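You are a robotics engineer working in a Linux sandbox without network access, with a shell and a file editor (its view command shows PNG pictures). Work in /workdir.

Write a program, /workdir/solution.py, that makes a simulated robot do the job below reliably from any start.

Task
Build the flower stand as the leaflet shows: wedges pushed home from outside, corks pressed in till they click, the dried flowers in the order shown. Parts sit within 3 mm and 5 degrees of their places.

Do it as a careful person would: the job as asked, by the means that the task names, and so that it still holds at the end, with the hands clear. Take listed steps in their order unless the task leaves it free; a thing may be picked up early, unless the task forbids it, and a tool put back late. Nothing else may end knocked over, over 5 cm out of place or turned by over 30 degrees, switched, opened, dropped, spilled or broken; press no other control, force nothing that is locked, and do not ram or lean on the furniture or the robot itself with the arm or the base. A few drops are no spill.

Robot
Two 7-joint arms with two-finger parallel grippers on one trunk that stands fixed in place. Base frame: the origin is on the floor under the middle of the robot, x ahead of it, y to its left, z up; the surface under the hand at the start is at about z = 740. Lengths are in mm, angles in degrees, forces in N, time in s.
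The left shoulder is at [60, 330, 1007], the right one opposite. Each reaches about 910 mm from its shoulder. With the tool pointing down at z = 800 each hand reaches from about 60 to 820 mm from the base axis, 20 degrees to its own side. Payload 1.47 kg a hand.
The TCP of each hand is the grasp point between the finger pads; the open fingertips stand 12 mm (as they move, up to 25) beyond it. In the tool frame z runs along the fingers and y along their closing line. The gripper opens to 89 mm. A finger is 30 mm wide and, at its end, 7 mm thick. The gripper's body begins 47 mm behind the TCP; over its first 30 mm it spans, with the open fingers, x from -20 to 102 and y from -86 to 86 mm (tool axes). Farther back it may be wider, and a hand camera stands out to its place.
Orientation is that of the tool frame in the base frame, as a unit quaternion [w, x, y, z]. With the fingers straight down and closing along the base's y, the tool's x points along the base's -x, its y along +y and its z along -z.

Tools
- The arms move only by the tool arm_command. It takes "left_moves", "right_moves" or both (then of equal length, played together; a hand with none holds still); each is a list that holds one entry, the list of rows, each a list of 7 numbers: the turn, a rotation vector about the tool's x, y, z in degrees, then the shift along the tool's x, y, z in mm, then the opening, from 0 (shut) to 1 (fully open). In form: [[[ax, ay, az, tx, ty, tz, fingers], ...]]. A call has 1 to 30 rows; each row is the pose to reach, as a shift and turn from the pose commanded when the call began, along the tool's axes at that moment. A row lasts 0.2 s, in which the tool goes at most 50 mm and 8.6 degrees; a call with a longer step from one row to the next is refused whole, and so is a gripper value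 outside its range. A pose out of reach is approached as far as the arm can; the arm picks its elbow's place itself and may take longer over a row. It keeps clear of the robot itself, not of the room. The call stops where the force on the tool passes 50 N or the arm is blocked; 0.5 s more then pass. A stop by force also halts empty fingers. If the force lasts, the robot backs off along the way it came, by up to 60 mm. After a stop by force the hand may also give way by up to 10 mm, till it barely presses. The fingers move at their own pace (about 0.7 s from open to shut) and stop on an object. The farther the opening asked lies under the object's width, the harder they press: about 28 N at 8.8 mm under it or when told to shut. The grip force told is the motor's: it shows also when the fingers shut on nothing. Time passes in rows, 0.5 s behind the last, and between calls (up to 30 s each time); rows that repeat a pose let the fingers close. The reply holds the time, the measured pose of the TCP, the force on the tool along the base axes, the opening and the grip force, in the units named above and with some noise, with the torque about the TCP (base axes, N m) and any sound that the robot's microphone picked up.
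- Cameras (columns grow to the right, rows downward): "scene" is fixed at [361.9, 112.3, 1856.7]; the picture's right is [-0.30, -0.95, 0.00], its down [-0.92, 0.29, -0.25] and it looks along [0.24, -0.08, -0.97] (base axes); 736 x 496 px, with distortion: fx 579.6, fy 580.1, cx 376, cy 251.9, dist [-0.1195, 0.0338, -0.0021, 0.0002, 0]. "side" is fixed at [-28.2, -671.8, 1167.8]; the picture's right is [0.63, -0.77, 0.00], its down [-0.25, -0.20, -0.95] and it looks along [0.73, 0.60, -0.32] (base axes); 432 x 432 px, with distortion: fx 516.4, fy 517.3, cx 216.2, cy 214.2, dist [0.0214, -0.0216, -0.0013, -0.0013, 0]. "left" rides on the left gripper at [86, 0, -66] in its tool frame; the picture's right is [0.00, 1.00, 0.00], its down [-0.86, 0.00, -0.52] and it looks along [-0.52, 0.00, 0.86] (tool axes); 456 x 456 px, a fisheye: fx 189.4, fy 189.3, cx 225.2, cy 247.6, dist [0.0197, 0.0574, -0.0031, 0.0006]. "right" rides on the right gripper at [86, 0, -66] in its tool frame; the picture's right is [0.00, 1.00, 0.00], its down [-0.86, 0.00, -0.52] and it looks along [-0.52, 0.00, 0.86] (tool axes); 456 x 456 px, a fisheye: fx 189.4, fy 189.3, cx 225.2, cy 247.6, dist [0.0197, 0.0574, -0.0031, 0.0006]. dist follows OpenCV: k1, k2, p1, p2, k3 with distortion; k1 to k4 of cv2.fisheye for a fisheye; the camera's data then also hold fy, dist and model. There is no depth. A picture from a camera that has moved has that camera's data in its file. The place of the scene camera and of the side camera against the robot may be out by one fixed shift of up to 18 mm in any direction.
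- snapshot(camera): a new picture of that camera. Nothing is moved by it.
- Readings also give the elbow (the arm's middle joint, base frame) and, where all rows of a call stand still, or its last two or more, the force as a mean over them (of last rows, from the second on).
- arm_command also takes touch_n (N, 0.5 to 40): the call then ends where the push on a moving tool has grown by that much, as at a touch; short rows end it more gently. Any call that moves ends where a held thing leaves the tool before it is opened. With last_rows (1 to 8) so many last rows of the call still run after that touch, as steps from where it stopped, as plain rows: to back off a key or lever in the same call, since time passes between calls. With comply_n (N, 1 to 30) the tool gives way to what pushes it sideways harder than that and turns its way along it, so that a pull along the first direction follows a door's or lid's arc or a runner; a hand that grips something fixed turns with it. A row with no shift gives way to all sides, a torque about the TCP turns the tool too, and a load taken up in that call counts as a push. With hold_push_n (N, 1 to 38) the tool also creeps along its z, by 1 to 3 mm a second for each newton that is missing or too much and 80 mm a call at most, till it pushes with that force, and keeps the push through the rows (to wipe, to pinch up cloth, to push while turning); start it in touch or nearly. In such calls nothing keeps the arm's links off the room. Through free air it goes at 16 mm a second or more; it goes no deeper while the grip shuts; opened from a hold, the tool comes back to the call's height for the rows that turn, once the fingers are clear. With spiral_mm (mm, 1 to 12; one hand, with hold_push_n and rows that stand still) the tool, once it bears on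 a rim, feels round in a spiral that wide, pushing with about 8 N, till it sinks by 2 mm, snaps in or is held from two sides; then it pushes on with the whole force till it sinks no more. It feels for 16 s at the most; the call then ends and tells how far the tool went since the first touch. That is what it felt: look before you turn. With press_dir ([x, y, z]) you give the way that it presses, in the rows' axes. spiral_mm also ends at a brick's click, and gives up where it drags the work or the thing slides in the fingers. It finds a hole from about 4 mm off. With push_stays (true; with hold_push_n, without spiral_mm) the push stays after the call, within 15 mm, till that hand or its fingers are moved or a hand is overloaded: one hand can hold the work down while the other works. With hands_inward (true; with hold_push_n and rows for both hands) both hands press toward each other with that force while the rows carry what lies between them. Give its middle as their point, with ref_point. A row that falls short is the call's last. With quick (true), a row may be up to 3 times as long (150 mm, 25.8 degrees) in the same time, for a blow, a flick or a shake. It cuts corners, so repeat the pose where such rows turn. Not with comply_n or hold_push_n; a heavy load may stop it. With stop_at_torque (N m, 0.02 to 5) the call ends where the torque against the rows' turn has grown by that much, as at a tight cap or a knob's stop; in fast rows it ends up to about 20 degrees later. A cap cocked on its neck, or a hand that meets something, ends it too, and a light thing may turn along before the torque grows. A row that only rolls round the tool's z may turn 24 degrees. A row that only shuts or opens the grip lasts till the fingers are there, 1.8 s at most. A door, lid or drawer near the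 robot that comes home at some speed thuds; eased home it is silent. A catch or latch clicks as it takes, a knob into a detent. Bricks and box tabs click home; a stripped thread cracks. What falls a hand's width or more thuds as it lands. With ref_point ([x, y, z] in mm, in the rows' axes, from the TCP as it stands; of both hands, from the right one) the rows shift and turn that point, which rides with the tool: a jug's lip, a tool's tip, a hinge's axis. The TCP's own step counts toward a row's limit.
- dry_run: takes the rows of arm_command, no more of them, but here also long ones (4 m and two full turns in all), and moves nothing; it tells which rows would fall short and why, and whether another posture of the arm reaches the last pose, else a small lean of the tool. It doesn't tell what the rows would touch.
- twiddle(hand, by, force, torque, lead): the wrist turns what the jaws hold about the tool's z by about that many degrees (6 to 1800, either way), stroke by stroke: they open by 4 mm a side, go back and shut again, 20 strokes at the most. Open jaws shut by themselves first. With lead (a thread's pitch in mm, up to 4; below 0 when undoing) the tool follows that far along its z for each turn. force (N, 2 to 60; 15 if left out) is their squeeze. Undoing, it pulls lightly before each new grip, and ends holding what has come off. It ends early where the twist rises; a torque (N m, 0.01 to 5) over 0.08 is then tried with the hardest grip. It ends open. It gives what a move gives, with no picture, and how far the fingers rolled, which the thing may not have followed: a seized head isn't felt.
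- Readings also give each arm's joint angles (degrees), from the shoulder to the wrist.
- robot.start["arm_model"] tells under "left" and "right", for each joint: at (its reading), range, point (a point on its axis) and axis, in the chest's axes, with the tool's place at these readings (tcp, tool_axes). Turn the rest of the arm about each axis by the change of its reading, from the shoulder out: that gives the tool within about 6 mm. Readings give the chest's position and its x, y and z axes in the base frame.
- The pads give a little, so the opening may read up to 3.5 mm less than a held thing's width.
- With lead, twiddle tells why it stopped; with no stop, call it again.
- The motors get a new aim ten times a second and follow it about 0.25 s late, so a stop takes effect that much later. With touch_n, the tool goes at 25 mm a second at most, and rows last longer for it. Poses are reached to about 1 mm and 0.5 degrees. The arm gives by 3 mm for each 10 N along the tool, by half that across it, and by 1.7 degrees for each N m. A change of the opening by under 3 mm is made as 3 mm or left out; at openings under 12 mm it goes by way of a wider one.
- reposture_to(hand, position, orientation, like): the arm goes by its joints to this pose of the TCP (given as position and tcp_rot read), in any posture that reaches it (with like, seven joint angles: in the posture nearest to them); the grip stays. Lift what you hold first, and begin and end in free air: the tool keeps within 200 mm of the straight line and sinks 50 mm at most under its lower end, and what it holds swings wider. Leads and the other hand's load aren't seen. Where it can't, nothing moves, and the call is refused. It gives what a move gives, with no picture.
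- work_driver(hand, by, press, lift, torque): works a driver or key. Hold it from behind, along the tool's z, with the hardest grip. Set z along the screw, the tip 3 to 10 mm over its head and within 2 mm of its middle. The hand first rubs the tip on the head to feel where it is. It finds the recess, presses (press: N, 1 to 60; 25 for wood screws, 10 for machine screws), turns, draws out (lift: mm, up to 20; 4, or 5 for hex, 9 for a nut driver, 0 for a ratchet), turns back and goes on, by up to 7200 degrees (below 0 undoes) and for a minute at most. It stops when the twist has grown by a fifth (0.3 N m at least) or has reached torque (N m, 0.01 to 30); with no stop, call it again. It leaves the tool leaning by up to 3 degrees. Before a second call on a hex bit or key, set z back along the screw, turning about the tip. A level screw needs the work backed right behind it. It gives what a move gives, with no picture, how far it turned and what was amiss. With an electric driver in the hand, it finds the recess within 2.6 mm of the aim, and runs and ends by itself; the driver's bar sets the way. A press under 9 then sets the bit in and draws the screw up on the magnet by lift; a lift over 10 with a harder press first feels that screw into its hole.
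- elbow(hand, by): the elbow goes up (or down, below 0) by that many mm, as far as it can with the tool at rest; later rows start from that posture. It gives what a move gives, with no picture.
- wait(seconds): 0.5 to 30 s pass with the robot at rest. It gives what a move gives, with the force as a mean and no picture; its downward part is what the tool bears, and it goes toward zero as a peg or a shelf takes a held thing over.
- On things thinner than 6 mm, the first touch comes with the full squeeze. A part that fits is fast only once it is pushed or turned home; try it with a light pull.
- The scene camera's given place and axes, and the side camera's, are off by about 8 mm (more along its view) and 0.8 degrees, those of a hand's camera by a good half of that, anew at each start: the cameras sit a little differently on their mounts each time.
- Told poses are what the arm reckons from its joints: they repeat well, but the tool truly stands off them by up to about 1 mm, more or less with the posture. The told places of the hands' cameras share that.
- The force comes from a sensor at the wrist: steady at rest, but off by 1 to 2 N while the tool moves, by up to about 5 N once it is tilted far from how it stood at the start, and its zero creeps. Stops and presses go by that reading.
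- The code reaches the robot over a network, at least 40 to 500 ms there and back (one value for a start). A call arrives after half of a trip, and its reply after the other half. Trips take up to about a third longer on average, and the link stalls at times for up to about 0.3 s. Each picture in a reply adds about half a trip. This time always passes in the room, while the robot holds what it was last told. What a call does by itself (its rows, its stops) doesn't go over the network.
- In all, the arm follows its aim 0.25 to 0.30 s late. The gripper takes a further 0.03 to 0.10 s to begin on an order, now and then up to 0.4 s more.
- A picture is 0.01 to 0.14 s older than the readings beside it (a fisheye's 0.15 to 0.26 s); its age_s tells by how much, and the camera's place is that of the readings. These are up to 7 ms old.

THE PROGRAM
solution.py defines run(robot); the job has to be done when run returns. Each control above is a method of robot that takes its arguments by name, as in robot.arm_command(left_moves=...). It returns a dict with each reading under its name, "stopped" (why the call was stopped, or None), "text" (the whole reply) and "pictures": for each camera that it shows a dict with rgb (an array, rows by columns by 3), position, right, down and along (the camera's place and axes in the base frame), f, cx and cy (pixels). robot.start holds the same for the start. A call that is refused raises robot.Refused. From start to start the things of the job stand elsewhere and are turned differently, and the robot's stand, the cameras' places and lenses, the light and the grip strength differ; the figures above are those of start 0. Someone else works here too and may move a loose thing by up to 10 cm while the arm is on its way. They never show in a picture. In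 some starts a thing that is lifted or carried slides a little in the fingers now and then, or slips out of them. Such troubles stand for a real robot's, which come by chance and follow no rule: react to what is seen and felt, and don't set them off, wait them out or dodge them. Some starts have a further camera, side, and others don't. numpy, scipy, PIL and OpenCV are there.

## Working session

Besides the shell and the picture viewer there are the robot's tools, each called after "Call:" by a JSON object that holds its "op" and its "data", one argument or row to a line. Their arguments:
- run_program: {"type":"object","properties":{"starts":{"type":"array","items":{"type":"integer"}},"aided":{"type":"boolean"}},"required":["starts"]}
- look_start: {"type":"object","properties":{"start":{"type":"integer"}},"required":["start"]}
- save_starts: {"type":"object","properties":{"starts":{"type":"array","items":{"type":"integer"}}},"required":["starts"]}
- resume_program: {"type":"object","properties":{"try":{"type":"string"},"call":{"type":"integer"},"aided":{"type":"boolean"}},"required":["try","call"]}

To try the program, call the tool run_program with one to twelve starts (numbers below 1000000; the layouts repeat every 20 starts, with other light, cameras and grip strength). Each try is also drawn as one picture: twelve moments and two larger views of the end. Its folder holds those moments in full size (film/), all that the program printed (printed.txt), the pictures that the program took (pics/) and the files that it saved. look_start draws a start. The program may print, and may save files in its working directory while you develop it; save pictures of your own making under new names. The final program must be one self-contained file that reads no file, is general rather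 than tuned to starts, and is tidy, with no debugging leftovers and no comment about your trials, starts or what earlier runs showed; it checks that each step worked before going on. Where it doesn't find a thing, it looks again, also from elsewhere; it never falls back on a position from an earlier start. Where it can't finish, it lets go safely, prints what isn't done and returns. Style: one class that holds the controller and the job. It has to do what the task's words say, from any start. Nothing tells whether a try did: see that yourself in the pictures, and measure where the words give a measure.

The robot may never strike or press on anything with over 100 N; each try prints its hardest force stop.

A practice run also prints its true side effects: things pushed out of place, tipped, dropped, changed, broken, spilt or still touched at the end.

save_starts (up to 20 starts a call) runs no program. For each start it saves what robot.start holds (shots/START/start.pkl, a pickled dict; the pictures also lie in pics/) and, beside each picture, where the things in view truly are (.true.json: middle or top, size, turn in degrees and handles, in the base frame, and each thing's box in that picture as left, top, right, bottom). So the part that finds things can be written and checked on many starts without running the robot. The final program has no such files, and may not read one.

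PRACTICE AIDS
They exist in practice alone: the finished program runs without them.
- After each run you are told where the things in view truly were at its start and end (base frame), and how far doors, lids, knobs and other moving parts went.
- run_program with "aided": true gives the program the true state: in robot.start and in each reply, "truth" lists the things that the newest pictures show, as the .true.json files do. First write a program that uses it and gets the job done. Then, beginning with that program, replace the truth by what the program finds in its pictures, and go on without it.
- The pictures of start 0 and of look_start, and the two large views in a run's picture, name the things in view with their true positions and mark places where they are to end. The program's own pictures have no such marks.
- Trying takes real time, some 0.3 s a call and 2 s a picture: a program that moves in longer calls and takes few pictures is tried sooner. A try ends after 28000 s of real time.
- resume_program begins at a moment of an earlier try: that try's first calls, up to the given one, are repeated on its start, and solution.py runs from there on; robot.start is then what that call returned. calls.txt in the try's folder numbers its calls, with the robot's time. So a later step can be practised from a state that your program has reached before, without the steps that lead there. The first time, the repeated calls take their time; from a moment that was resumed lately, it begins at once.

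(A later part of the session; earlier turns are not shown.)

```bash
cd /workdir; cat src/30_arm.py src/32_move.py
```

```text
    # ------------------------------------------------------------ kinematics

    def read_arm(self, hand):
        start = self.robot.start
        model = start['arm_model'][hand]
        chest = pose(start['chest position'], np.array(start['chest axes']).T)
        axes = unit(np.array(model['axis']) @ chest[:3, :3].T)
        return Record(at=np.array(model['at']), range=np.array(model['range']), axes=axes,
                      skew=np.cross(np.eye(3), axes[:, None]), points=carry(chest, model['point']),
                      tool=self.tool(hand))

    def forward(self, hand, joints):
        """Tool axes, TCP, joint axes and joint points for each row of joint angles."""
        arm = self.arms[hand]
        change = np.radians(joints - arm.at)[..., None, None]
        turns = np.eye(3) + np.sin(change) * arm.skew + (1 - np.cos(change)) * (arm.skew @ arm.skew)
        frame, offset = np.tile(np.eye(3), (len(joints), 1, 1)), np.zeros((len(joints), 3))
        axes, points = [], []
        for k in range(7):
            axes.append(frame @ arm.axes[k])
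            points.append(frame @ arm.points[k] + offset)
            frame = frame @ turns[:, k]
            offset = points[k] - frame @ arm.points[k]
        return (frame @ arm.tool[:3, :3], frame @ arm.tool[:3, 3] + offset,
                np.stack(axes, 1), np.stack(points, 1))

    def tool_poses(self, hand, joints):
        poses = np.tile(pose(), (len(joints), 1, 1))
        poses[:, :3, :3], poses[:, :3, 3], _, _ = self.forward(hand, joints)
        return poses

    @staticmethod
    def strain(joints):
        """How awkward postures are, and the slope of that by joint."""
        beyond = joints - np.clip(joints, EASY_JOINTS[0], EASY_JOINTS[1])
        return ((joints ** 2) @ JOINT_WEIGHTS + (beyond ** 2).sum(-1) / 200,
                2 * joints * JOINT_WEIGHTS + beyond / 100)

    def upright_posture(self, hand, poses):
        """A first guess at the joints: elbow up, arm in one plane, the last joint turned to suit."""
        arm = self.arms[hand]
        wrist = poses[:, :3, 3] - 240 * poses[:, :3, 2] - arm.points[0]
        joints = np.tile([0.0, 20, 0, 95, 0, 70, 0], (len(poses), 1))
        joints[:, 0] = heading(wrist.T) * arm.axes[0, 2]
        frame, _, axes, _ = self.forward(hand, joints)
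        rest = frame.transpose(0, 2, 1) @ poses[:, :3, :3]
        roll = np.degrees(np.arctan2(rest[:, 1, 0] - rest[:, 0, 1], rest[:, 0, 0] + rest[:, 1, 1]))
        joints[:, 6] = roll * np.sum(axes[:, 6] * frame[:, :, 2], -1)
        return joints

    def postures(self, hand, poses, like=None):
        """Joint angles for each pose, and their strain: infinite where the pose is out of reach."""
        poses = np.asarray(poses)
        joints = self.upright_posture(hand, poses) if like is None else np.zeros((len(poses), 7)) + like
        for step in range(22):
            frame, tcp, axes, points = self.forward(hand, joints)
            twist = Rotation.from_matrix(poses[:, :3, :3] @ frame.transpose(0, 2, 1)).as_rotvec()
            error = np.concatenate([(poses[:, :3, 3] - tcp) / 300, twist], 1)
            columns = np.concatenate([np.cross(axes, tcp[:, None] - points) / 300, axes], 2)
            rows = columns.transpose(0, 2, 1)
            drift = np.zeros_like(joints)
            if like is None and step < 16:
                drift = np.clip(-self.strain(joints)[1], -0.25, 0.25)
            wanted = error[..., None] - rows @ drift[..., None]
            change = drift + (columns @ np.linalg.solve(rows @ columns + 4e-4 * np.eye(6), wanted))[..., 0]
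            change /= np.maximum(1, np.abs(change).max(1, keepdims=True) / 0.45)
            joints = np.clip(joints + np.degrees(change), JOINT_LIMITS[0], JOINT_LIMITS[1])
            if like is not None and norm(error).max() < 1e-3:
                break
        return joints, np.where(norm(error) < 4e-3, self.strain(joints)[0], np.inf)


    # ------------------------------------------------------------ moving

    def tool(self, hand):
        axes = Rotation.from_quat(np.roll(self.state[hand + '_tcp_rot'], -1)).as_matrix()
        return pose(self.state[hand + '_position'], axes)

    def joints(self, hand):
        return np.array(self.state[hand + '_joint angles'])

    def width(self, hand):
        return self.state[hand + '_grip_width']

    def command(self, control, **arguments):
        """Makes a call that moves the robot, and follows what the hand holds."""
        self.state = control(**arguments)
        self.after_call(control, arguments)  #DBG
        self.clicked |= any(sound in str(self.state.get('heard')) for sound in ('snap', 'click'))
        if self.load:
            hand, thing = self.load.hand, self.load.thing
            thing.pose = self.tool(hand) @ inverse(self.load.grasp.pose)
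            if self.width(hand) < self.load.width / 2:
                self.load = None
                self.lose(thing)
                raise RuntimeError(f'the {thing.kind} slipped out of the fingers')

    def go(self, hand, *goals, pace=44.0, **options):
        """Moves the tool straight from goal to goal, by so many mm a row; returns how far it ends from the last."""
        steps, last = [], self.tool(hand)
        for goal in goals:
            count = int(max(apart(last, goal) / pace, norm(turn_between(last, goal)) / 7.8)) + 1
            steps, last = steps + [blend(last, goal, (k + 1) / count) for k in range(count)], goal
        for some in np.array_split(steps, (len(steps) + 21) // 22):
            start = self.tool(hand)
            rows = [[*turn_between(start, step), *(inverse(start) @ step)[:3, 3], self.openings[hand] / WIDEST]
                    for step in some]
            self.command(self.robot.arm_command, **{hand + '_moves': [np.round(rows, 3).tolist()]}, **options)
            if self.state['stopped'] or apart(self.tool(hand), some[-1]) > 5:
                break
        return apart(self.tool(hand), last)

    def grip(self, hand, opening):
        self.openings[hand] = opening
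        self.go(hand, self.tool(hand))

    def feel(self, hand, goal, force):
        """Goes slowly toward the goal till the tool meets something; returns how far it ends from the goal."""
        return self.go(hand, goal, pace=5, touch_n=force)

    def push_down(self, hand, force, aside=np.zeros(3), **options):
        tool = self.tool(hand)
        self.go(hand, *[moved(tool, aside * share) for share in (0.4, 0.8, 1, 1)], hold_push_n=force,
                press_dir=(-tool[2, :3]).round(4).tolist(), **options)

    @staticmethod
    def relief(things):
        """Height maps of the table, the leaflet and these things; each has them wider by a further margin."""
        x = np.arange(MAP_SIZE[0]) + MAP_CORNER[0]
        ground = np.select([x < TABLE_EDGE - 10, x < LEAFLET + 35], [0, TABLE], TABLE + 1.7 * (x - LEAFLET))
        heights = np.repeat(ground, MAP_SIZE[1]).astype(np.float32)
        for thing in things:
            points = carry(thing.pose, thing.shape.cloud).astype(np.float32)
            np.maximum.at(heights, cells(points), points[:, 2])
        maps = [cv2.dilate(heights.reshape(MAP_SIZE), None)]
        for size in (5, 7, 13):
            maps.append(cv2.dilate(maps[-1], cv2.getStructuringElement(cv2.MORPH_ELLIPSE, (size, size))))
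        return maps

    @staticmethod
    def headroom(heights, poses, cloud):
        """For each pose, how far the cloud stays above the height map."""
        points = carry_all(np.asarray(poses, np.float32), cloud)
        return (points[..., 2] - heights.ravel()[cells(points)]).min(1)

    def bulk(self, hand):
        """Points on the gripper and on what it holds, in the tool's frame."""
        cloud = gripper_cloud(round(max(self.width(hand), self.openings[hand])),
                              round(self.width(hand) if self.load else self.openings[hand]))
        if self.load and self.load.hand == hand:
            cloud = np.r_[cloud, carry(inverse(self.load.grasp.pose), self.load.thing.shape.cloud[::5])]
        return cloud.astype(np.float32)

    def obstacles(self):
        return self.known(self.load.thing) if self.load else self.known()

    def safe_height(self):
        """The height to keep above while things stand in unknown places."""
        heights = [thing.shape.corners[:, 2].max() + 25 for thing in self.things if thing.pose is None]
        return TABLE + max(heights, default=0)

    def nearness(self, hand, joints):
        """For each posture of this arm, how far it is from the other arm."""
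        bones = []
        for side, angles in ((hand, joints), (other_hand(hand), self.joints(other_hand(hand))[None])):
            frame, tcp, _, points = self.forward(side, angles)
            chain = np.stack([points[:, 3], points[:, 5], tcp - 200 * frame[..., 2], tcp, tcp + frame @ (95, 0, -60)], 1)
            bones.append(np.concatenate([chain[:, 1:] + share * (chain[:, :-1] - chain[:, 1:])
                                         for share in (0, 0.33, 0.67)], 1))
        return norm(bones[0][:, :, None] - bones[1][0]).min((1, 2))

    def ascent(self, hand, start, joints):
        """Poses and postures straight above this one; higher up they draw in where the arm is too short."""
        inward = unit((self.arms[hand].points[0] - start[:3, 3]) * (1, 1, 0))
        poses, postures, pulls = [start], [joints], np.array([0, 8, 16, 28])
        for step in range(12):
            options = [moved(poses[-1], 25 * Z + pull * inward) for pull in pulls[:4 if step > 1 else 1]]
            found, strain = self.postures(hand, options, postures[-1])
            best = np.argmin(strain + 0.1 * pulls[:len(options)])
            if np.isinf(strain[best]) or poses[-1][2, 3] > 1150:
                break
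            poses, postures = poses + [options[best]], postures + [found[best]]
        return np.array(poses), np.array(postures)

    def travel(self, hand, goal, like=None):
        """Takes the hand to a pose in free air: up, across as low as is clear, and down."""
        (joints,), (strain,) = self.postures(hand, [goal], like)
        if np.isinf(strain):
            raise RuntimeError('a pose is out of reach')
        (ups, leaving), (downs, coming) = self.ascent(hand, self.tool(hand), self.joints(hand)), self.ascent(hand, goal, joints)
        heights, cloud = self.relief(self.obstacles())[-1], self.bulk(hand)
        lowest = [carry_all(poses, cloud)[..., 2].min(1) for poses in (ups, downs)]
        for level in self.safe_height() + np.arange(0, 400, 15):
            up, down = (min(np.searchsorted(low, level), len(low) - 1) for low in lowest)
            postures = np.linspace(leaving[up], coming[down], 41)
            across = self.tool_poses(hand, postures)
            across[:, :3, 3] += np.linspace((ups[up] - across[0])[:3, 3], (downs[down] - across[-1])[:3, 3], 41)
            if self.headroom(heights, across, cloud).min() > 15:
                break
        else:
            raise RuntimeError('there is no clear way')
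        if self.nearness(hand, np.r_[postures, coming[:down]]).min() < ARMS_APART and goal is not AT_EASE[hand]:
            self.travel(other_hand(hand), AT_EASE[other_hand(hand)])
        way_up, way_down = thin_out(ups[:up + 1]), thin_out(downs[down::-1])
        change = np.abs(coming[down] - leaving[up])
        plain = postures[:, 5].min() > 15 and change[2] < 25 and change[4] < 70 and abs(joints[6]) < 160
        if not plain or self.go(hand, *way_up, ups[up], *thin_out(across), downs[down], *way_down, goal) > 4:
            if plain and self.state['stopped'] and 'force' in self.state['stopped']:
                raise RuntimeError('the hand met something on its way')
            if self.tool(hand)[2, 3] < ups[up][2, 3] - 5 and not plain:
                self.go(hand, *way_up)
            self.command(self.robot.reposture_to, hand=hand, position=downs[down][:3, 3].tolist(),
                         orientation=np.roll(Rotation.from_matrix(downs[down][:3, :3]).as_quat(), 1).tolist(),
                         like=coming[down].tolist())
            if apart(self.tool(hand), downs[down]) > 5 or down and self.go(hand, *way_down, goal) > 4:
                raise RuntimeError('the hand did not get there')
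```

```bash
cd /workdir; cat src/40_see.py src/50_world.py
```

```text
    # ------------------------------------------------------------ cameras

    def take_view(self, hand, picture):
        """A hand camera's picture, with the camera's pose as the calibrated mount gives it."""
        left, _, right = np.linalg.svd(np.c_[picture['right'], picture['down'], picture['along']])
        self.mounts.setdefault(hand, inverse(self.tool(hand)) @ pose(picture['position'], left @ right))
        rgb = cv2.GaussianBlur(picture['rgb'].astype(np.float32), (0, 0), 0.6)
        gripper = Record(pose=self.tool(hand), shape=gripper_shape(round(self.width(hand))))
        view = Record(hand=hand, pose=gripper.pose @ self.mounts[hand], lens=picture, rgb=rgb, gripper=gripper,
                      shades=cv2.transform(rgb, SHADES) / np.percentile(rgb[60:280, 80:-80], 80), colours={})
        if hand not in self.rays:
            self.rays[hand] = self.pixel_rays(view)
        return view

    def pixel_rays(self, view):
        """The rays of every second pixel in the camera's axes; they are zero outside the picture's circle."""
        lens, (rows, columns) = view.lens, view.rgb.shape[:2]
        pixels = np.stack(np.meshgrid(np.arange(0.5, columns, 2), np.arange(0.5, rows, 2)), -1)
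        flat = (pixels - (lens['cx'], lens['cy'])) / (lens['f'], lens['fy'])
        angles = np.linspace(0, 1.5, 300)
        angle = np.interp(norm(flat), angles * np.polyval([*lens['dist'][::-1], 1], angles ** 2), angles)[..., None]
        rays = np.concatenate([unit(flat) * np.sin(angle), np.cos(angle)], -1)
        return (rays * self.in_picture(view, pixels)[..., None]).astype(np.float32)

    @staticmethod
    def project(view, points):
        lens, camera = view.lens, view.pose.astype(points.dtype)
        local = (points - camera[:3, 3]) @ camera[:3, :3]
        off_axis = np.sqrt(local[..., 0] ** 2 + local[..., 1] ** 2) + 1e-6
        angle = np.minimum(np.arctan2(off_axis, local[..., 2]), 1.5)
        (k1, k2, k3, k4), square = map(float, lens['dist']), angle * angle
        scale = angle * (1 + square * (k1 + square * (k2 + square * (k3 + square * k4)))) / off_axis
        return np.stack([lens['f'] * scale * local[..., 0] + lens['cx'],
                         lens['fy'] * scale * local[..., 1] + lens['cy']], -1).astype(np.float32)

    @staticmethod
    def in_picture(view, pixels):
        size = np.array(view.rgb.shape[1::-1])
        return ((norm(pixels - (view.lens['cx'], view.lens['cy'])) < 0.5 * size[0])
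                & (pixels > 5).all(-1) & (pixels < size - 6).all(-1))

    @staticmethod
    def depth(eye, rays, things, margin):
        """How far each ray from the eye goes before it meets one of the things."""
        result = np.full(len(rays), np.inf)
        for thing in things:
            toward = carry(thing.pose, thing.shape.middle) - eye
            along = rays @ toward
            gap = toward @ toward - (thing.shape.radius + 4) ** 2
            near = gap < np.maximum(along, 0) ** 2
            if near.any():
                result[near] = np.minimum(result[near], first_hit(
                    thing.shape.solids, carry(inverse(thing.pose), eye), rays[near] @ thing.pose[:3, :3], margin))
        return result

    def balance_white(self, hand, views):
        """Takes the commonest bright colour that the camera saw on the table for neutral."""
        ground = np.stack(np.meshgrid(np.arange(430.0, 830, 8), np.arange(-600.0, 600, 8), TABLE), -1).reshape(-1, 3)
        colours = []
        for view in views:
            pixels = self.project(view, ground)
            column, row = pixels[self.in_picture(view, pixels) & (pixels[:, 1] < 290)].astype(int).T
            colours.append(view.rgb[row, column] + 1)
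        colours = np.concatenate(colours)
        colours = colours[(colours[:, 1] > np.percentile(colours[:, 1], 40)) & (colours.max(1) < 250)]
        tints = np.log(colours) @ TINTS[:2].T
        alike = np.ones(len(tints), bool)
        for _ in range(4):
            alike = (np.abs(tints - np.median(tints[alike], 0)) < (0.1, 0.03)).all(1)
        self.whites[hand] = np.median(colours[alike], 0).astype(np.float32)

    def colour_map(self, view, colour):
        """How much each pixel speaks for (1) or against (-1) that colour."""
        if not view.colours:
            smooth = cv2.GaussianBlur(view.rgb, (0, 0), 0.7) / self.whites[view.hand]
            red, green, blue = cv2.split(np.log(smooth + 0.03))
            unclipped = np.maximum(red, green + np.minimum(green - blue, 0.2))
            view.tints = cv2.transform(cv2.merge([np.where(view.rgb[..., 0] > 248, unclipped, red), green, blue]), TINTS)
        if colour not in view.colours:
            bounds = cv2.split(cv2.transform(view.tints, np.array(COLOURS[colour])))
            votes = np.clip(np.minimum.reduce(bounds), -1, 1)
            view.colours[colour] = (votes + cv2.erode(votes, None)) / 2 if colour == 'oak' else votes
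        return view.colours[colour]

    # ------------------------------------------------------------ fitting models to pictures

    def visible_edges(self, view, thing, others):
        """The edge samples of the thing that the view should show, and how far each can be trusted."""
        model, eye = thing.shape.edges, view.pose[:3, 3]
        rays = model.points - carry(inverse(thing.pose), eye)
        distance = norm(rays)
        rays = rays / distance[:, None]
        facing = -dot(model.normals, rays[:, None])
        wide = model.widths * facing * (view.lens['f'] / distance)[:, None]
        outline = (facing[:, 0] > 0) != (facing[:, 1] > 0)
        crease = ~model.smooth & (facing > 0).all(1)
        chosen = np.flatnonzero((outline | crease) & (np.abs(dot(rays, model.tangents)) < 0.95))
        chosen = chosen[self.in_picture(view, self.project(view, carry(thing.pose, model.points[chosen])))]
        world = rays[chosen] @ thing.pose[:3, :3].T
        free = np.minimum(self.depth(eye, world, [thing, *others], -0.7), self.depth(eye, world, [view.gripper], 2.0))
        chosen = chosen[free > distance[chosen]]
        narrow = ~model.smooth & (np.where(outline, wide.max(1), wide.min(1)) < 3.5)
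        trust = np.where(narrow, np.where(outline, 0.4, 0.15), 1.0)
        return Record(view=view, thing=thing, chosen=chosen, outline=outline[chosen], trust=trust[chosen])

    def measure_edges(self, edges, reach, by_colour):
        """Finds how many pixels each edge sample lies from the edge in the picture, and how clear that is."""
        view, model, place = edges.view, edges.thing.shape.edges, edges.thing.pose
        points, tangents = carry(place, model.points[edges.chosen]), model.tangents[edges.chosen] @ place[:3, :3].T
        rays = points - view.pose[:3, 3]
        across = unit(np.cross(rays, tangents))
        across *= np.sign(dot(across, model.normals[edges.chosen].sum(1) @ place[:3, :3].T))[:, None]
        pixel = norm(rays)[:, None] / view.lens['f']
        at = self.project(view, points)
        step = self.project(view, points + pixel * across) - at
        aside = 1.3 * unit(self.project(view, points + pixel * tangents) - at)
        offsets = np.arange(-reach - 1.5, reach + 1.6, 0.5, dtype=np.float32)
        line = at[:, None] + offsets[:, None] * step[:, None]
        picture = self.colour_map(view, edges.thing.shape.colour) if by_colour else view.shades
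        strips = [cv2.remap(picture, line + side * aside[:, None], None, cv2.INTER_LINEAR) for side in (-1, 0, 1)]
        profile = sum(strips) / 3
        if by_colour:
            slope = np.maximum(profile[:, :-4] - profile[:, 4:], 0) * edges.outline[:, None] * 0.3
        else:
            slope = norm(profile[:, 4:] - profile[:, :-4])
        peaks = (slope[:, 1:-1] >= slope[:, :-2]) & (slope[:, 1:-1] > slope[:, 2:])
        best = 1 + np.argmax(peaks * np.sqrt(slope[:, 1:-1]) * np.exp(-(offsets[3:-3] / reach) ** 2), 1)
        rows = np.arange(len(best))
        before, top, after = (slope[rows, best + k] for k in (-1, 0, 1))
        edges.offset = offsets[best + 2] + 0.25 * np.clip((after - before) / (2 * top - before - after + 1e-6), -1, 1)
        slant = 0 if by_colour else norm((strips[2] - strips[0])[rows, best + 2])
        edges.clear = peaks[rows, best - 1] * top ** 2 / (top ** 2 + 2 * slant ** 2 + 0.05 ** 2)
        edges.points, edges.across = points, across / pixel

    def fit(self, things, views, freedoms, stages, others=()):
        """Moves things and cameras, as far as the freedoms let them, till the models' edges lie on the pictures'.

        Returns the edge samples as last measured.
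        """
        spread = np.concatenate([freedom.spread for freedom in freedoms])
        total, samples = np.zeros(len(spread)), []
        for number, (reach, by_colour) in enumerate(stages):
            if number % 2 == 0:
                samples = [self.visible_edges(view, thing, [other for other in (*things, *others) if other is not thing])
                           for view in views for thing in things]
                samples = [edges for edges in samples if len(edges.chosen)]
            if not samples:
                break
            for edges in samples:
                self.measure_edges(edges, reach, by_colour or edges.thing.kind == 'tube')
            slopes = np.concatenate([np.concatenate([self.edge_slopes(edges, freedom) for freedom in freedoms], 1)
                                     for edges in samples])
            offsets = np.concatenate([edges.offset for edges in samples])
            weights = np.concatenate([edges.clear * edges.trust for edges in samples])
            change = np.zeros(len(spread))
            for scale in (reach, reach / 2, reach / 3, reach / 3):
                weighted = slopes.T * (weights / (1 + ((offsets - slopes @ change) / scale) ** 2) ** 2)
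                change = np.linalg.solve(weighted @ slopes + np.diag(spread ** -2.0),
                                         weighted @ offsets - total / spread ** 2)
            total += change
            for edges, moves in zip(samples, np.split(slopes @ change, np.cumsum([len(e.chosen) for e in samples]))):
                edges.offset -= moves
            for freedom, twist in zip(freedoms, change.reshape(-1, 6)):
                motion = pose(twist[:3]) @ turn(twist[3:], 1)
                freedom.motion = freedom.motion @ motion
                for member in freedom.members:
                    frame = member.pose if freedom.frame is None else freedom.frame
                    member.pose = frame @ motion @ inverse(frame) @ member.pose
                if freedom.frame is not None:
                    freedom.frame = moved(freedom.frame, freedom.frame[:3, :3] @ twist[:3])
        return samples

    @staticmethod
    def agreement(samples, things):
        """The share of the things' edges that the pictures bear out."""
        samples = [edges for edges in samples if among(edges.thing, things)]
        borne = sum(edges.trust @ (edges.clear * np.exp(-edges.offset ** 2)) for edges in samples)
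        return borne / (sum(edges.trust.sum() for edges in samples) + 5)

    @staticmethod
    def edge_slopes(edges, freedom):
        """How many pixels the edge samples move for each mm and degree of a freedom."""
        for member, sign in ((edges.thing, 1), (edges.view, -1)):
            if among(member, freedom.members):
                frame = member.pose if freedom.frame is None else freedom.frame
                across = sign * edges.across @ frame[:3, :3]
                return np.c_[across, np.radians(np.cross(carry(inverse(frame), edges.points), across))]
        return np.zeros((len(edges.chosen), 6))

    def fill(self, thing, views):
        """By what share more of the thing's area in view shows its colour than not."""
        points, normals = carry(thing.pose, thing.shape.faces.points), thing.shape.faces.normals @ thing.pose[:3, :3].T
        gain = total = 0
        for view in views:
            eye, pixels = view.pose[:3, 3], self.project(view, points)
            rays = unit(points - eye)
            free = self.depth(eye, rays, [*self.known(thing), view.gripper], 0.5) > norm(points - eye) - 2
            areas = np.maximum(-dot(normals, rays), 0) * free * self.in_picture(view, pixels)
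            gain += areas @ cv2.remap(self.colour_map(view, thing.shape.colour), pixels[None], None, cv2.INTER_LINEAR)[0]
            total += areas.sum()
        return gain / (total + 60)

    # ------------------------------------------------------------ keeping track of where things are

    def known(self, *left_out):
        return [thing for thing in self.things if thing.pose is not None and not among(thing, left_out)]

    def of_kind(self, kind):
        return [thing for thing in self.things if thing.kind == kind]

    def stand(self):
        """The plinth and all that has been put on it."""
        return [self.plinth, *[thing for thing in self.things if thing.seat is not None]]

    def search_points(self, kind, around, reach):
        """A grid of the points within reach of a place that a thing of that kind might fill."""
        model = SHAPES[kind]
        heights = {round(level + z - carry(rest, model.corners)[:, 2].min()) for rest in model.rests
                   for level in model.levels[:2] for z in [carry(rest, model.middle)[2]]}
        if kind in ('post', 'tube'):
            heights |= {25, 80}
        if reach < 400 and kind not in FLAT_THINGS:
            heights |= {30, 45, 60, 80, 100, 120, 135}
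        step = np.clip(model.span / 6, 4, 12)
        points = np.stack(np.meshgrid(np.arange(TABLE_EDGE, 890, step), np.arange(-700, 600, step),
                                      TABLE + np.array(sorted(heights))), -1).reshape(-1, 3)
        return points[norm(points[:, :2] - around[:2]) < reach].astype(np.float32)

    def find_lost(self, views, around, reach, kinds=KIT):
        """Searches the views, within reach of a place, for the things whose whereabouts are unknown."""
        for view in views:
            self.cover(view, self.known())
        for kind in dict.fromkeys(kinds):
            lost = [thing for thing in self.of_kind(kind) if thing.pose is None]
            found = self.as_laid_out(kind, views) if lost and kind in LAID_OUT else []
            if lost and not found:
                found = self.search(kind, len(lost), views, self.known(), self.search_points(kind, around, reach))
            for thing, match in zip(lost, found):
                thing.pose, thing.level = match.pose, match.level

    def as_laid_out(self, kind, views):
        """The thing in its place on the tray, if the views show it there."""
        holder, places = LAID_OUT[kind]
        holder, fits = self.of_kind(holder)[0], []
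        for place in places * (holder.pose is not None):
            thing = Record(kind=kind, shape=SHAPES[kind], pose=holder.pose @ place, level=kind not in FLOWERS)
            if thing.level:
                free, stages = freedom([thing], thing.pose, (1, 0.6, 0.1), (0.1, 0.05, 0.5)), STAGES[2:]
            else:
                free, stages = freedom([thing], thing.pose @ shift(z=25), 0.3, (2, 2, 0.1)), STAGES
            fits.append(self.rate(thing, self.best_views(views, self.middle(thing), 5), free, stages, self.known()))
            self.log('laid out', kind, 'fill %.2f edges %.2f' % (thing.fill, thing.edges))  #DBG
        found = sorted([thing for thing in fits if thing.edges > 0.22 and (thing.fill > 0.2 or kind == 'sign')],
                       key=lambda thing: -thing.score)[:1]
        for view in views:
            self.cover(view, found, afresh=False)
        return found

    def calibrate(self, views):
        """Finds the large things and, by them, how the cameras truly sit on the hands."""
        for hand in HANDS:
            self.balance_white(hand, [view for view in views if view.hand == hand])
        for self.sure, kinds, stages in ((0.0, LARGE_THINGS[:2], [(reach, True) for reach in (12, 10, 8, 6, 4, 3)]),
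                                         (0.4, LARGE_THINGS, [(reach, False) for reach in (5, 4, 3, 2, 2, 1.5)])):
            for thing in self.things:
                thing.pose = None
            self.find_lost(views, np.zeros(3), np.inf, kinds)
            mounts = [freedom([view for view in views if view.hand == hand], None, 6, 0.7) for hand in HANDS]
            shakes = [freedom([view], None, 0.3, 0.08) for view in views]
            places = [freedom([thing], thing.pose, (8, 8, 0.05), (0.02, 0.02, 3)) for thing in self.known()]
            self.fit(self.known(), views, mounts + shakes + places, stages)
            for hand, mount in zip(HANDS, mounts):
                self.mounts[hand] = self.mounts[hand] @ mount.motion
```

```bash
cd /workdir; cat src/45_find.py; cat dev.py tmp/base.py tmp/det.py truth.py run2.sh
```

```text
    # ------------------------------------------------------------ searching pictures for things

    def cover(self, view, things, afresh=True):
        """Marks in the view how far away known things are, and which colour they account for."""
        eye, rays = view.pose[:3, 3], (self.rays[view.hand] @ view.pose[:3, :3].T).reshape(-1, 3)
        if afresh:
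            to_table = (TABLE - eye[2]) / np.minimum(rays[:, 2], -1e-3)
            view.range = np.where(rays.any(1), self.depth(eye, rays, [view.gripper], 2.0), 0)
            beyond = eye[0] + to_table * rays[:, 0] < TABLE_EDGE
            view.accounted = {colour: beyond & (colour in ('oak', 'walnut', 'slate', 'cream')) for colour in COLOURS}
        for thing in things:
            depth = self.depth(eye, rays, [thing], 2.0)
            view.range = np.minimum(view.range, depth + 4)
            view.accounted[thing.shape.colour] |= depth < np.inf

    def votes(self, view, colour, points):
        """Whether the view shows that colour at the points (1) or not (-1), and whether they are hidden from it."""
        rows, columns = view.rgb.shape[:2]
        pixels = self.project(view, points) + 0.5
        column = np.clip(pixels[..., 0], 0, columns - 1).astype(np.int32)
        row = np.clip(pixels[..., 1], 0, rows - 1).astype(np.int32)
        coarse = (row >> 1) * self.rays[view.hand].shape[1] + (column >> 1)
        distance = norm(points - view.pose[:3, 3].astype(points.dtype))
        seen, sharpness = view.range[coarse] > distance, np.minimum(1, 300 / distance) ** 4
        vote = self.colour_map(view, colour)[row, column]
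        return sharpness * np.where(seen & ~(view.accounted[colour][coarse] & (vote > 0)), vote, 0), sharpness * ~seen

    def silhouette(self, model, poses, views, step=1):
        """For each pose, how much more of the thing's area shows its colour than not, and how much of it counts."""
        poses, (gain, counted) = poses.astype(np.float32), np.zeros((2, len(poses)))
        points = carry_all(poses, model.faces.points[::step].astype(np.float32))
        normals = step * model.faces.normals[::step].astype(np.float32) @ poses[:, :3, :3].transpose(0, 2, 1)
        for view in views:
            areas = np.maximum(dot(normals, unit(view.pose[:3, 3].astype(np.float32) - points)), 0)
            vote, hidden = self.votes(view, model.colour, points)
            gain += dot(areas, vote - 0.1 * hidden)
            counted += dot(areas, np.abs(vote))
        return gain, counted

    def coloured_points(self, colour, views, points):
        """Those of the points at which the views agree on that colour."""
        votes = np.array([self.votes(view, colour, points)[0] for view in views])
        return points[votes.sum(0) > 0.3 * np.abs(votes).sum(0) + min(0.55, 0.25 * len(views))]

    def best_views(self, views, point, count):
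        """The nearest views that have the point in the picture."""
        views = [view for view in views if self.in_picture(view, self.project(view, point))]
        return sorted(views, key=lambda view: norm(view.pose[:3, 3] - point))[:count]

    def guess_poses(self, kind, rest, seeds, count):
        """Random poses in that way of resting which put some point of the thing on one of the seeds."""
        model, random = SHAPES[kind], self.random
        poses = motions(np.zeros((count, 3)), np.outer(random.uniform(0, 360, count), Z)) @ rest
        anchors = model.middle + 0.8 * (random.choice(model.faces.points, count) - model.middle)
        poses[:, :3, 3] = random.choice(seeds, count) - dot(poses[:, :3, :3], anchors[:, None])
        lowest = poses[:, 2, 3] + carry(rest, model.corners)[:, 2].min()
        level = TABLE + model.levels[np.abs(lowest[:, None] - TABLE - model.levels).argmin(1)]
        poses[:, 2, 3] += np.where((lowest < level + 10) | (kind in FLAT_THINGS), level - lowest, 0)
        return poses

    def climb(self, kind, poses, views, sizes, tilting):
        """Improves each pose by random steps of falling size, for the thing's silhouette to match the views."""
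        model, trials = SHAPES[kind], 20
        for size in sizes:
            steps = self.random.normal(size=(len(poses), trials, 6)) * self.random.random((len(poses), trials, 1))
            steps[:, 0] = steps[:, :trials // 2, 2:5] = 0
            steps = size * model.span * steps.reshape(-1, 6) * [1, 1, kind not in FLAT_THINGS, tilting, tilting, 1]
            tried = np.repeat(poses, trials, 0)
            middles = carry_all(tried, model.middle[None])[:, 0]
            tried[:, :3, 3] -= middles
            tried = motions(middles + steps[:, :3], steps[:, 3:] * 80 / model.span) @ tried
            tried[:, 2, 3] += np.maximum(0, TABLE - carry_all(tried, model.corners)[..., 2].min(1))
            gains = self.silhouette(model, tried, views, 2 if size > 0.1 else 1)[0].reshape(-1, trials)
            poses = tried[np.arange(len(poses)) * trials + gains.argmax(1)]
        order = np.argsort(-gains.max(1))
        return poses[order], gains.max(1)[order]

    @staticmethod
    def distinct(model, poses, share=0.5):
        """The poses without those that are much like an earlier one."""
        kept = []
        for place in poses:
            corners = carry_all(place @ model.symmetries, model.corners)
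            if all(norm(corners - carry(other, model.corners)).max(1).min() > share * model.span for other in kept):
                kept.append(place)
        return np.array(kept)

    @staticmethod
    def at_rest(kind, place, within):
        """The pose of rest on a level surface that is near this pose, if there is one."""
        model = SHAPES[kind]
        ups = (model.rests[:, None] @ model.symmetries)[..., 2, :3].reshape(-1, 3)
        if len(model.symmetries) > 2:
            ups = (model.rests @ turn(Z, 180 - heading(place[2])))[:, 2, :3]
        up = ups[np.argmax(ups @ place[2, :3])]
        if up @ place[2, :3] > np.cos(np.radians(6 + 150 / model.span)):
            place = about(carry(place, model.middle), tip_onto(place[:3, :3] @ up, Z)) @ place
            gaps = TABLE + model.levels - carry(place, model.corners)[:, 2].min()
            if np.abs(gaps).min() < within:
                return moved(place, Z * gaps[np.abs(gaps).argmin()])
        return None

    def rate(self, thing, views, free, stages, others):
        """Fits a thing to the views, and notes how well its edges and its colour then agree with them."""
        thing.edges = self.agreement(self.fit([thing], views, [free], stages, others), [thing])
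        gain, counted = self.silhouette(thing.shape, thing.pose[None], views)
        thing.fill = gain[0] / (counted[0] + 30)
        thing.score = thing.edges + 0.3 * thing.fill + 0.07 * thing.level - 0.15 * (thing.pose[2, 2] < -0.5)
        return thing

    def try_pose(self, kind, place, level, views, others):
        """Fits a thing to the views from this pose, level or free to tilt."""
        thing = Record(kind=kind, shape=SHAPES[kind], pose=place, level=level)
        shifts, turns = ((4, 4, 0.1), (0.03, 0.03, 6)) if level else (3, 6)
        stages = WIDE_STAGES if kind in LARGE_THINGS else STAGES
        return self.rate(thing, views, freedom([thing], pose(self.middle(thing)), shifts, turns), stages, others)

    def best_fit(self, kind, seeds, views, others):
        """The pose in which a thing of that kind best accounts for the coloured points."""
        model, flat, poses = SHAPES[kind], kind in FLAT_THINGS, []
        for rest in model.rests:
            guesses = self.guess_poses(kind, rest, seeds, 300)
            poses += list(guesses[np.argsort(-self.silhouette(model, guesses, views, 3)[0])[:4]])
        poses, gains = self.climb(kind, np.array(poses), views, (0.35, 0.25, 0.2, 0.12), False)
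        poses = self.distinct(model, poses[gains >= gains[0] - 0.5 * abs(gains[0])])[:6]
        if kind in LARGE_THINGS:
            poses, gains = self.climb(kind, poses[:2], views, (0.25, 0.2, 0.15, 0.1, 0.1, 0.07, 0.05), False)
            place = self.at_rest(kind, poses[0], 12)
            fits = [self.try_pose(kind, poses[0] if place is None else place, place is not None, views, others)]
            fits += [self.try_pose(kind, fits[0].pose @ other, fits[0].level, views, others)
                     for other in LOOK_ALIKES[kind.split()[-1]]]
            if flat or max(thing.edges for thing in fits) > self.sure:
                return max(fits, key=lambda thing: thing.score)
        poses = self.distinct(model, [*poses, *[poses[0] @ about(model.middle, turn(axis, 180)) for axis in (X, Y, Z)]])
        poses, gains = self.climb(kind, poses, views, (0.2, 0.12, 0.08, 0.05), False)
        tilted, more = self.climb(kind, poses[:3], views, (0.25, 0.2, 0.15, 0.1, 0.07, 0.05), True)
        poses, gains, fits = np.r_[poses, tilted], np.r_[gains, more], []
        for place in self.distinct(model, poses[gains >= gains.max() - 0.25 * abs(gains.max())], 0.25)[:8]:
            fits.append(self.try_pose(kind, place, False, views, others))
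            place = self.at_rest(kind, fits[-1].pose, 5)
            if place is not None:
                fits.append(self.try_pose(kind, place, True, views, others))
        return max(fits, key=lambda thing: thing.score)

    def search(self, kind, count, views, known, points):
        """Looks among the points for so many things of a kind that are none of the known things."""
        model, found, doubtful = SHAPES[kind], [], []
        seeds = self.coloured_points(model.colour, views, points)
        for _ in range(count + 4):
            if len(found) == count or len(seeds) < 2:
                break
            crowd = cKDTree(seeds).query_ball_point(seeds, model.span, return_length=True)
            middle = seeds[np.argmax(crowd * np.interp(seeds[:, 0], (780, 860), (1, 0.1)))]
            near = norm(seeds - middle) < 1.2 * model.span
            chosen = self.best_views(views, middle.astype(float), 10 if kind in FLAT_THINGS else 6)
            thing = self.best_fit(kind, seeds[near], chosen, [*known, *found])
            self.log('search', kind, len(seeds), near.sum(), carry(thing.pose, model.middle).round(1), 'fill %.2f edges %.2f' % (thing.fill, thing.edges), thing.level)  #DBG
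            if thing.fill > 0.3 and thing.edges > self.sure:
                found.append(thing)
                for view in views:
                    self.cover(view, [thing], afresh=False)
                seeds = self.coloured_points(model.colour, views, seeds)
            else:
                doubtful += [thing] * bool(thing.fill > 0 and thing.edges + 0.1 * thing.fill > 0.8 * self.sure)
                seeds = seeds[~near]
        for thing in sorted(doubtful, key=lambda each: -each.score):
            if len(found) < count and all(norm(self.middle(thing) - self.middle(other)) > model.span for other in found):
                found.append(thing)
                for view in views:
                    self.cover(view, [thing], afresh=False)
        return found

    @staticmethod
    def middle(thing):
        return carry(thing.pose, thing.shape.middle)
import sys,pickle,time,glob,types,numpy as np,cv2
sys.path.insert(0,'/workdir')
from cam import tile,grid
def load(mods,meths,extra=''):
    src=''.join(open(f'/workdir/src/{m}.py').read() for m in mods)+extra+'\nclass D:\n    def tool(self,hand):\n        return pose(self.state[hand+"_position"],Rotation.from_quat(self.state[hand+"_tcp_rot"],scalar_first=True).as_matrix())\n'+''.join(open(f'/workdir/src/{m}.py').read() for m in meths)
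    open('/workdir/tmp/devmod.py','w').write(src); sys.path.insert(0,'/workdir/tmp'); import devmod; return devmod
def ortho(d,v,T,z,w,h,res):
    gx=(np.arange(int(w/res))+.5)*res-w/2; gy=h/2-(np.arange(int(h/res))+.5)*res
    P=T[:3,3]+gx[None,:,None]*T[:3,0]+gy[:,None,None]*T[:3,1]+z*T[:3,2]
    return cv2.remap(v.lens['rgb'],d.project(v,P),None,cv2.INTER_CUBIC)[...,::-1].copy()
def overlay(d,v,samples,scale=2,crop=None,size=None):
    im=v.lens['rgb'][...,::-1]; o=np.zeros(2)
    if crop is not None:
        c,r=crop; o=np.array(c)-r; scale=size/(2*r)
        M=np.array([[scale,0,-o[0]*scale],[0,scale,-o[1]*scale]]); im=cv2.warpAffine(im,M,(size,size),flags=cv2.INTER_CUBIC)
    else: im=cv2.warpAffine(im,np.array([[scale,0,0],[0,scale,0]],float),(int(456*scale),)*2,flags=cv2.INTER_CUBIC)
    for e in samples:
        if e.view is v:
            T=e.thing.pose; uv=(d.project(v,e.thing.shape.edges.points[e.chosen]@T[:3,:3].T+T[:3,3])-o)*scale
            ok=(abs(e.offset)<0.8)&(e.clear>.3) if hasattr(e,'offset') else np.ones(len(uv),bool)
            for p,g in zip(uv,ok): cv2.circle(im,(int(p[0]*16),int(p[1]*16)),12,(0,255,0) if g else (0,0,255),-1,cv2.LINE_AA,4)
    return im
from dev import *
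import os
np.set_printoptions(suppress=True,linewidth=200,precision=2)
m=load(['00_head','10_build','12_kit','14_tint','15_free'],['40_see','45_find','50_world'])
globals().update({k:v for k,v in vars(m).items() if not k.startswith('_')})
KIND={'stand plinth':'plinth','stepped post':'post','glass tube':'tube','slate sign':'sign'}
def flat(tr):
    tr=tr['things'] if isinstance(tr,dict) and 'things' in tr else tr
    if isinstance(tr,dict): tr=[t for v in tr.values() for t in (v['things'] if isinstance(v,dict) else v)]
    return tr or []
def from_truth(tr):
    out=[]
    for t in tr:
        k=KIND.get(t['name'],t['name'].replace(' stem','')); S=SHAPES[k]
        if any(o.kind==k and o.t['centre']==t['centre'] for o in out): continue
        mid=(S.corners.min(0)+S.corners.max(0))/2
        out.append(Record(kind=k,shape=S,t=t,pose=pose(t['centre'])@turn(Z,t['yaw'])@shift(*-mid),upright=t['tilt']<=2))
    g=lambda k:[o for o in out if o.kind==k][0]
    out.append(Record(kind='rail tray',shape=SHAPES['rail tray'],pose=g('pale rail').pose@shift(z=-16),upright=True,t=None))
    out.append(Record(kind='parts tray',shape=SHAPES['parts tray'],pose=g('sign').pose@turn(Z,90)@shift(100,0,-8),upright=True,t=None))
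    return out
BIG=('plinth','dark rail','pale rail','rail tray','parts tray')
STARTS=[0,1,3,5,7,9,12,14,15,16,17,18]
def calibrated(s,path=None):
    import truth
    if path is None: shots=pickle.load(open(f'runs/005_start{s}/shots.pkl','rb'))[0][:8]
    else: shots=[o for o in pickle.load(open(path,'rb')) if o[0] in HANDS]
    d=D(); d.mounts={}; d.rays={}; d.whites={}; d.random=np.random.default_rng(0); d.log=lambda *a:d.lines.append(' '.join(map(str,a))); d.lines=[]; d.sure=.4; V=[]
    for c,pic,state,*_ in shots: d.state=state; V.append(d.take_view(c,pic))
    for h in HANDS:
        if any(v.hand==h for v in V): d.balance_white(h,[v for v in V if v.hand==h])
    th=from_truth(truth.things(s)); big=[t for t in th if t.kind in BIG]
    F=[freedom([t],t.pose,[3,3,.05],[.02,.02,2]) for t in big]+[freedom([v for v in V if v.hand==h],None,6,.7) for h in HANDS]+[freedom([v],None,.4,.1) for v in V]
    d.fit(big,V,F,[(r,False) for r in (9,7,5,4,3,2,2,1.5)])
    return d,V,th
exec(open('tmp/base.py').read())
import truth
for s in map(int,sys.argv[1:]):
    shots=pickle.load(open(f'runs/005_start{s}/shots.pkl','rb'))[0][:8]
    d=D(); d.mounts={}; d.rays={}; d.whites={}; d.random=np.random.default_rng(0); d.lines=[]; d.log=lambda *a:d.lines.append(' '.join(map(str,a))); V=[]
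    d.things=[Record(kind=k,shape=SHAPES[k],pose=None,seat=None,level=True) for k in KIT]
    for c,pic,state,*_ in shots: d.state=state; V.append(d.take_view(c,pic))
    t0=time.time(); d.calibrate(V); t1=time.time(); d.find_lost(V,np.zeros(3),np.inf); t2=time.time()
    th=from_truth(truth.things(s)); line=f'{s}: {t1-t0:.1f}s {t2-t1:.1f}s'; worst=0
    for o in d.things:
        if o.pose is None: line+=f' | {o.kind} LOST'; continue
        S=o.shape; c=carry(o.pose,(S.corners.min(0)+S.corners.max(0))/2); tilt=np.degrees(np.arccos(np.clip(o.pose[2,2],-1,1))); T=[t for t in th if t.kind==o.kind]
        if o.kind=='cork':
            if not o.level or tilt>70: line+=f' | cork {c.round()} t{tilt:.0f}'
            continue
        if T[0].t is None:
            e=norm((o.pose-T[0].pose)[:3,3]); y=norm(turn_between(o.pose,T[0].pose)); et=0
        else:
            t=min(T,key=lambda t:norm(c-t.t['centre'])); e=norm(c-t.t['centre']); et=tilt-t.t['tilt']; n=360/len(S.symmetries)
            y=(heading(o.pose[:,0])-t.t['yaw']+n/2)%n-n/2 if n>20 and t.t['tilt']<45 else 0
        if e>1.6 or abs(y)>3 or abs(et)>3: line+=f" | {o.kind} e{e:.1f} y{y:.0f} t{tilt:.0f}({et:+.0f}){'L' if o.level else 'F'}"
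    print(line); open(f'tmp/det{s}.txt','w').write('\n'.join(d.lines))
import json,glob,pickle
def things(s):
    out=[]
    for f in sorted(glob.glob(f'shots/{s}/pics/*.true.json')):
        for t in json.load(open(f))['things']:
            if not any(o['name']==t['name'] and o['centre']==t['centre'] for o in out): out.append(t)
    return sorted(out,key=lambda t:t['name'])
if __name__=='__main__':
    import collections
    by=collections.defaultdict(list)
    for s in range(20):
        for t in things(s): by[t['name']].append((s,t))
    for n in by:
        print('==',n,by[n][0][1]['size'], len(by[n]))
        if 'stem' in n and 'lav' not in n: continue
        if n=='dark rail': continue
        last=None; line=''
        for s,t in by[n]:
            if s!=last: line+=('\n' if n in('wedge','glass tube','stepped post') or s%3==0 else ' | ')+f'{s}:'; last=s
            c=t['centre']; line+=f" ({c[0]:.0f},{c[1]:.0f},{c[2]:.0f} y{t['yaw']:.0f} t{t['tilt']})"
        print(line)
    for s in range(20):
        d=pickle.load(open(f'shots/{s}/start.pkl','rb'))
        print(s,list(d['pictures']),d['left_position'],d['right_position'],d['chest position'], round(d['pictures']['left']['f']),round(d['pictures']['right']['f']),d['pictures']['left']['rgb'].shape[:2],d['pictures']['left']['model'])
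#!/bin/bash
# run2.sh script args... : split args over two processes
f=$1; shift; a=(); b=(); i=0; for x in "$@"; do if ((i%2)); then b+=($x); else a+=($x); fi; ((i++)); done
export OMP_NUM_THREADS=1 OPENBLAS_NUM_THREADS=1
python3 -c "import sys; sys.path.insert(0,'.'); exec(open('$f').read())" "${a[@]}" > tmp/o1.txt 2>&1 &
sleep 1; python3 -c "import sys; sys.path.insert(0,'.'); exec(open('$f').read())" "${b[@]}" > tmp/o2.txt 2>&1; wait; cat tmp/o1.txt tmp/o2.txt
```

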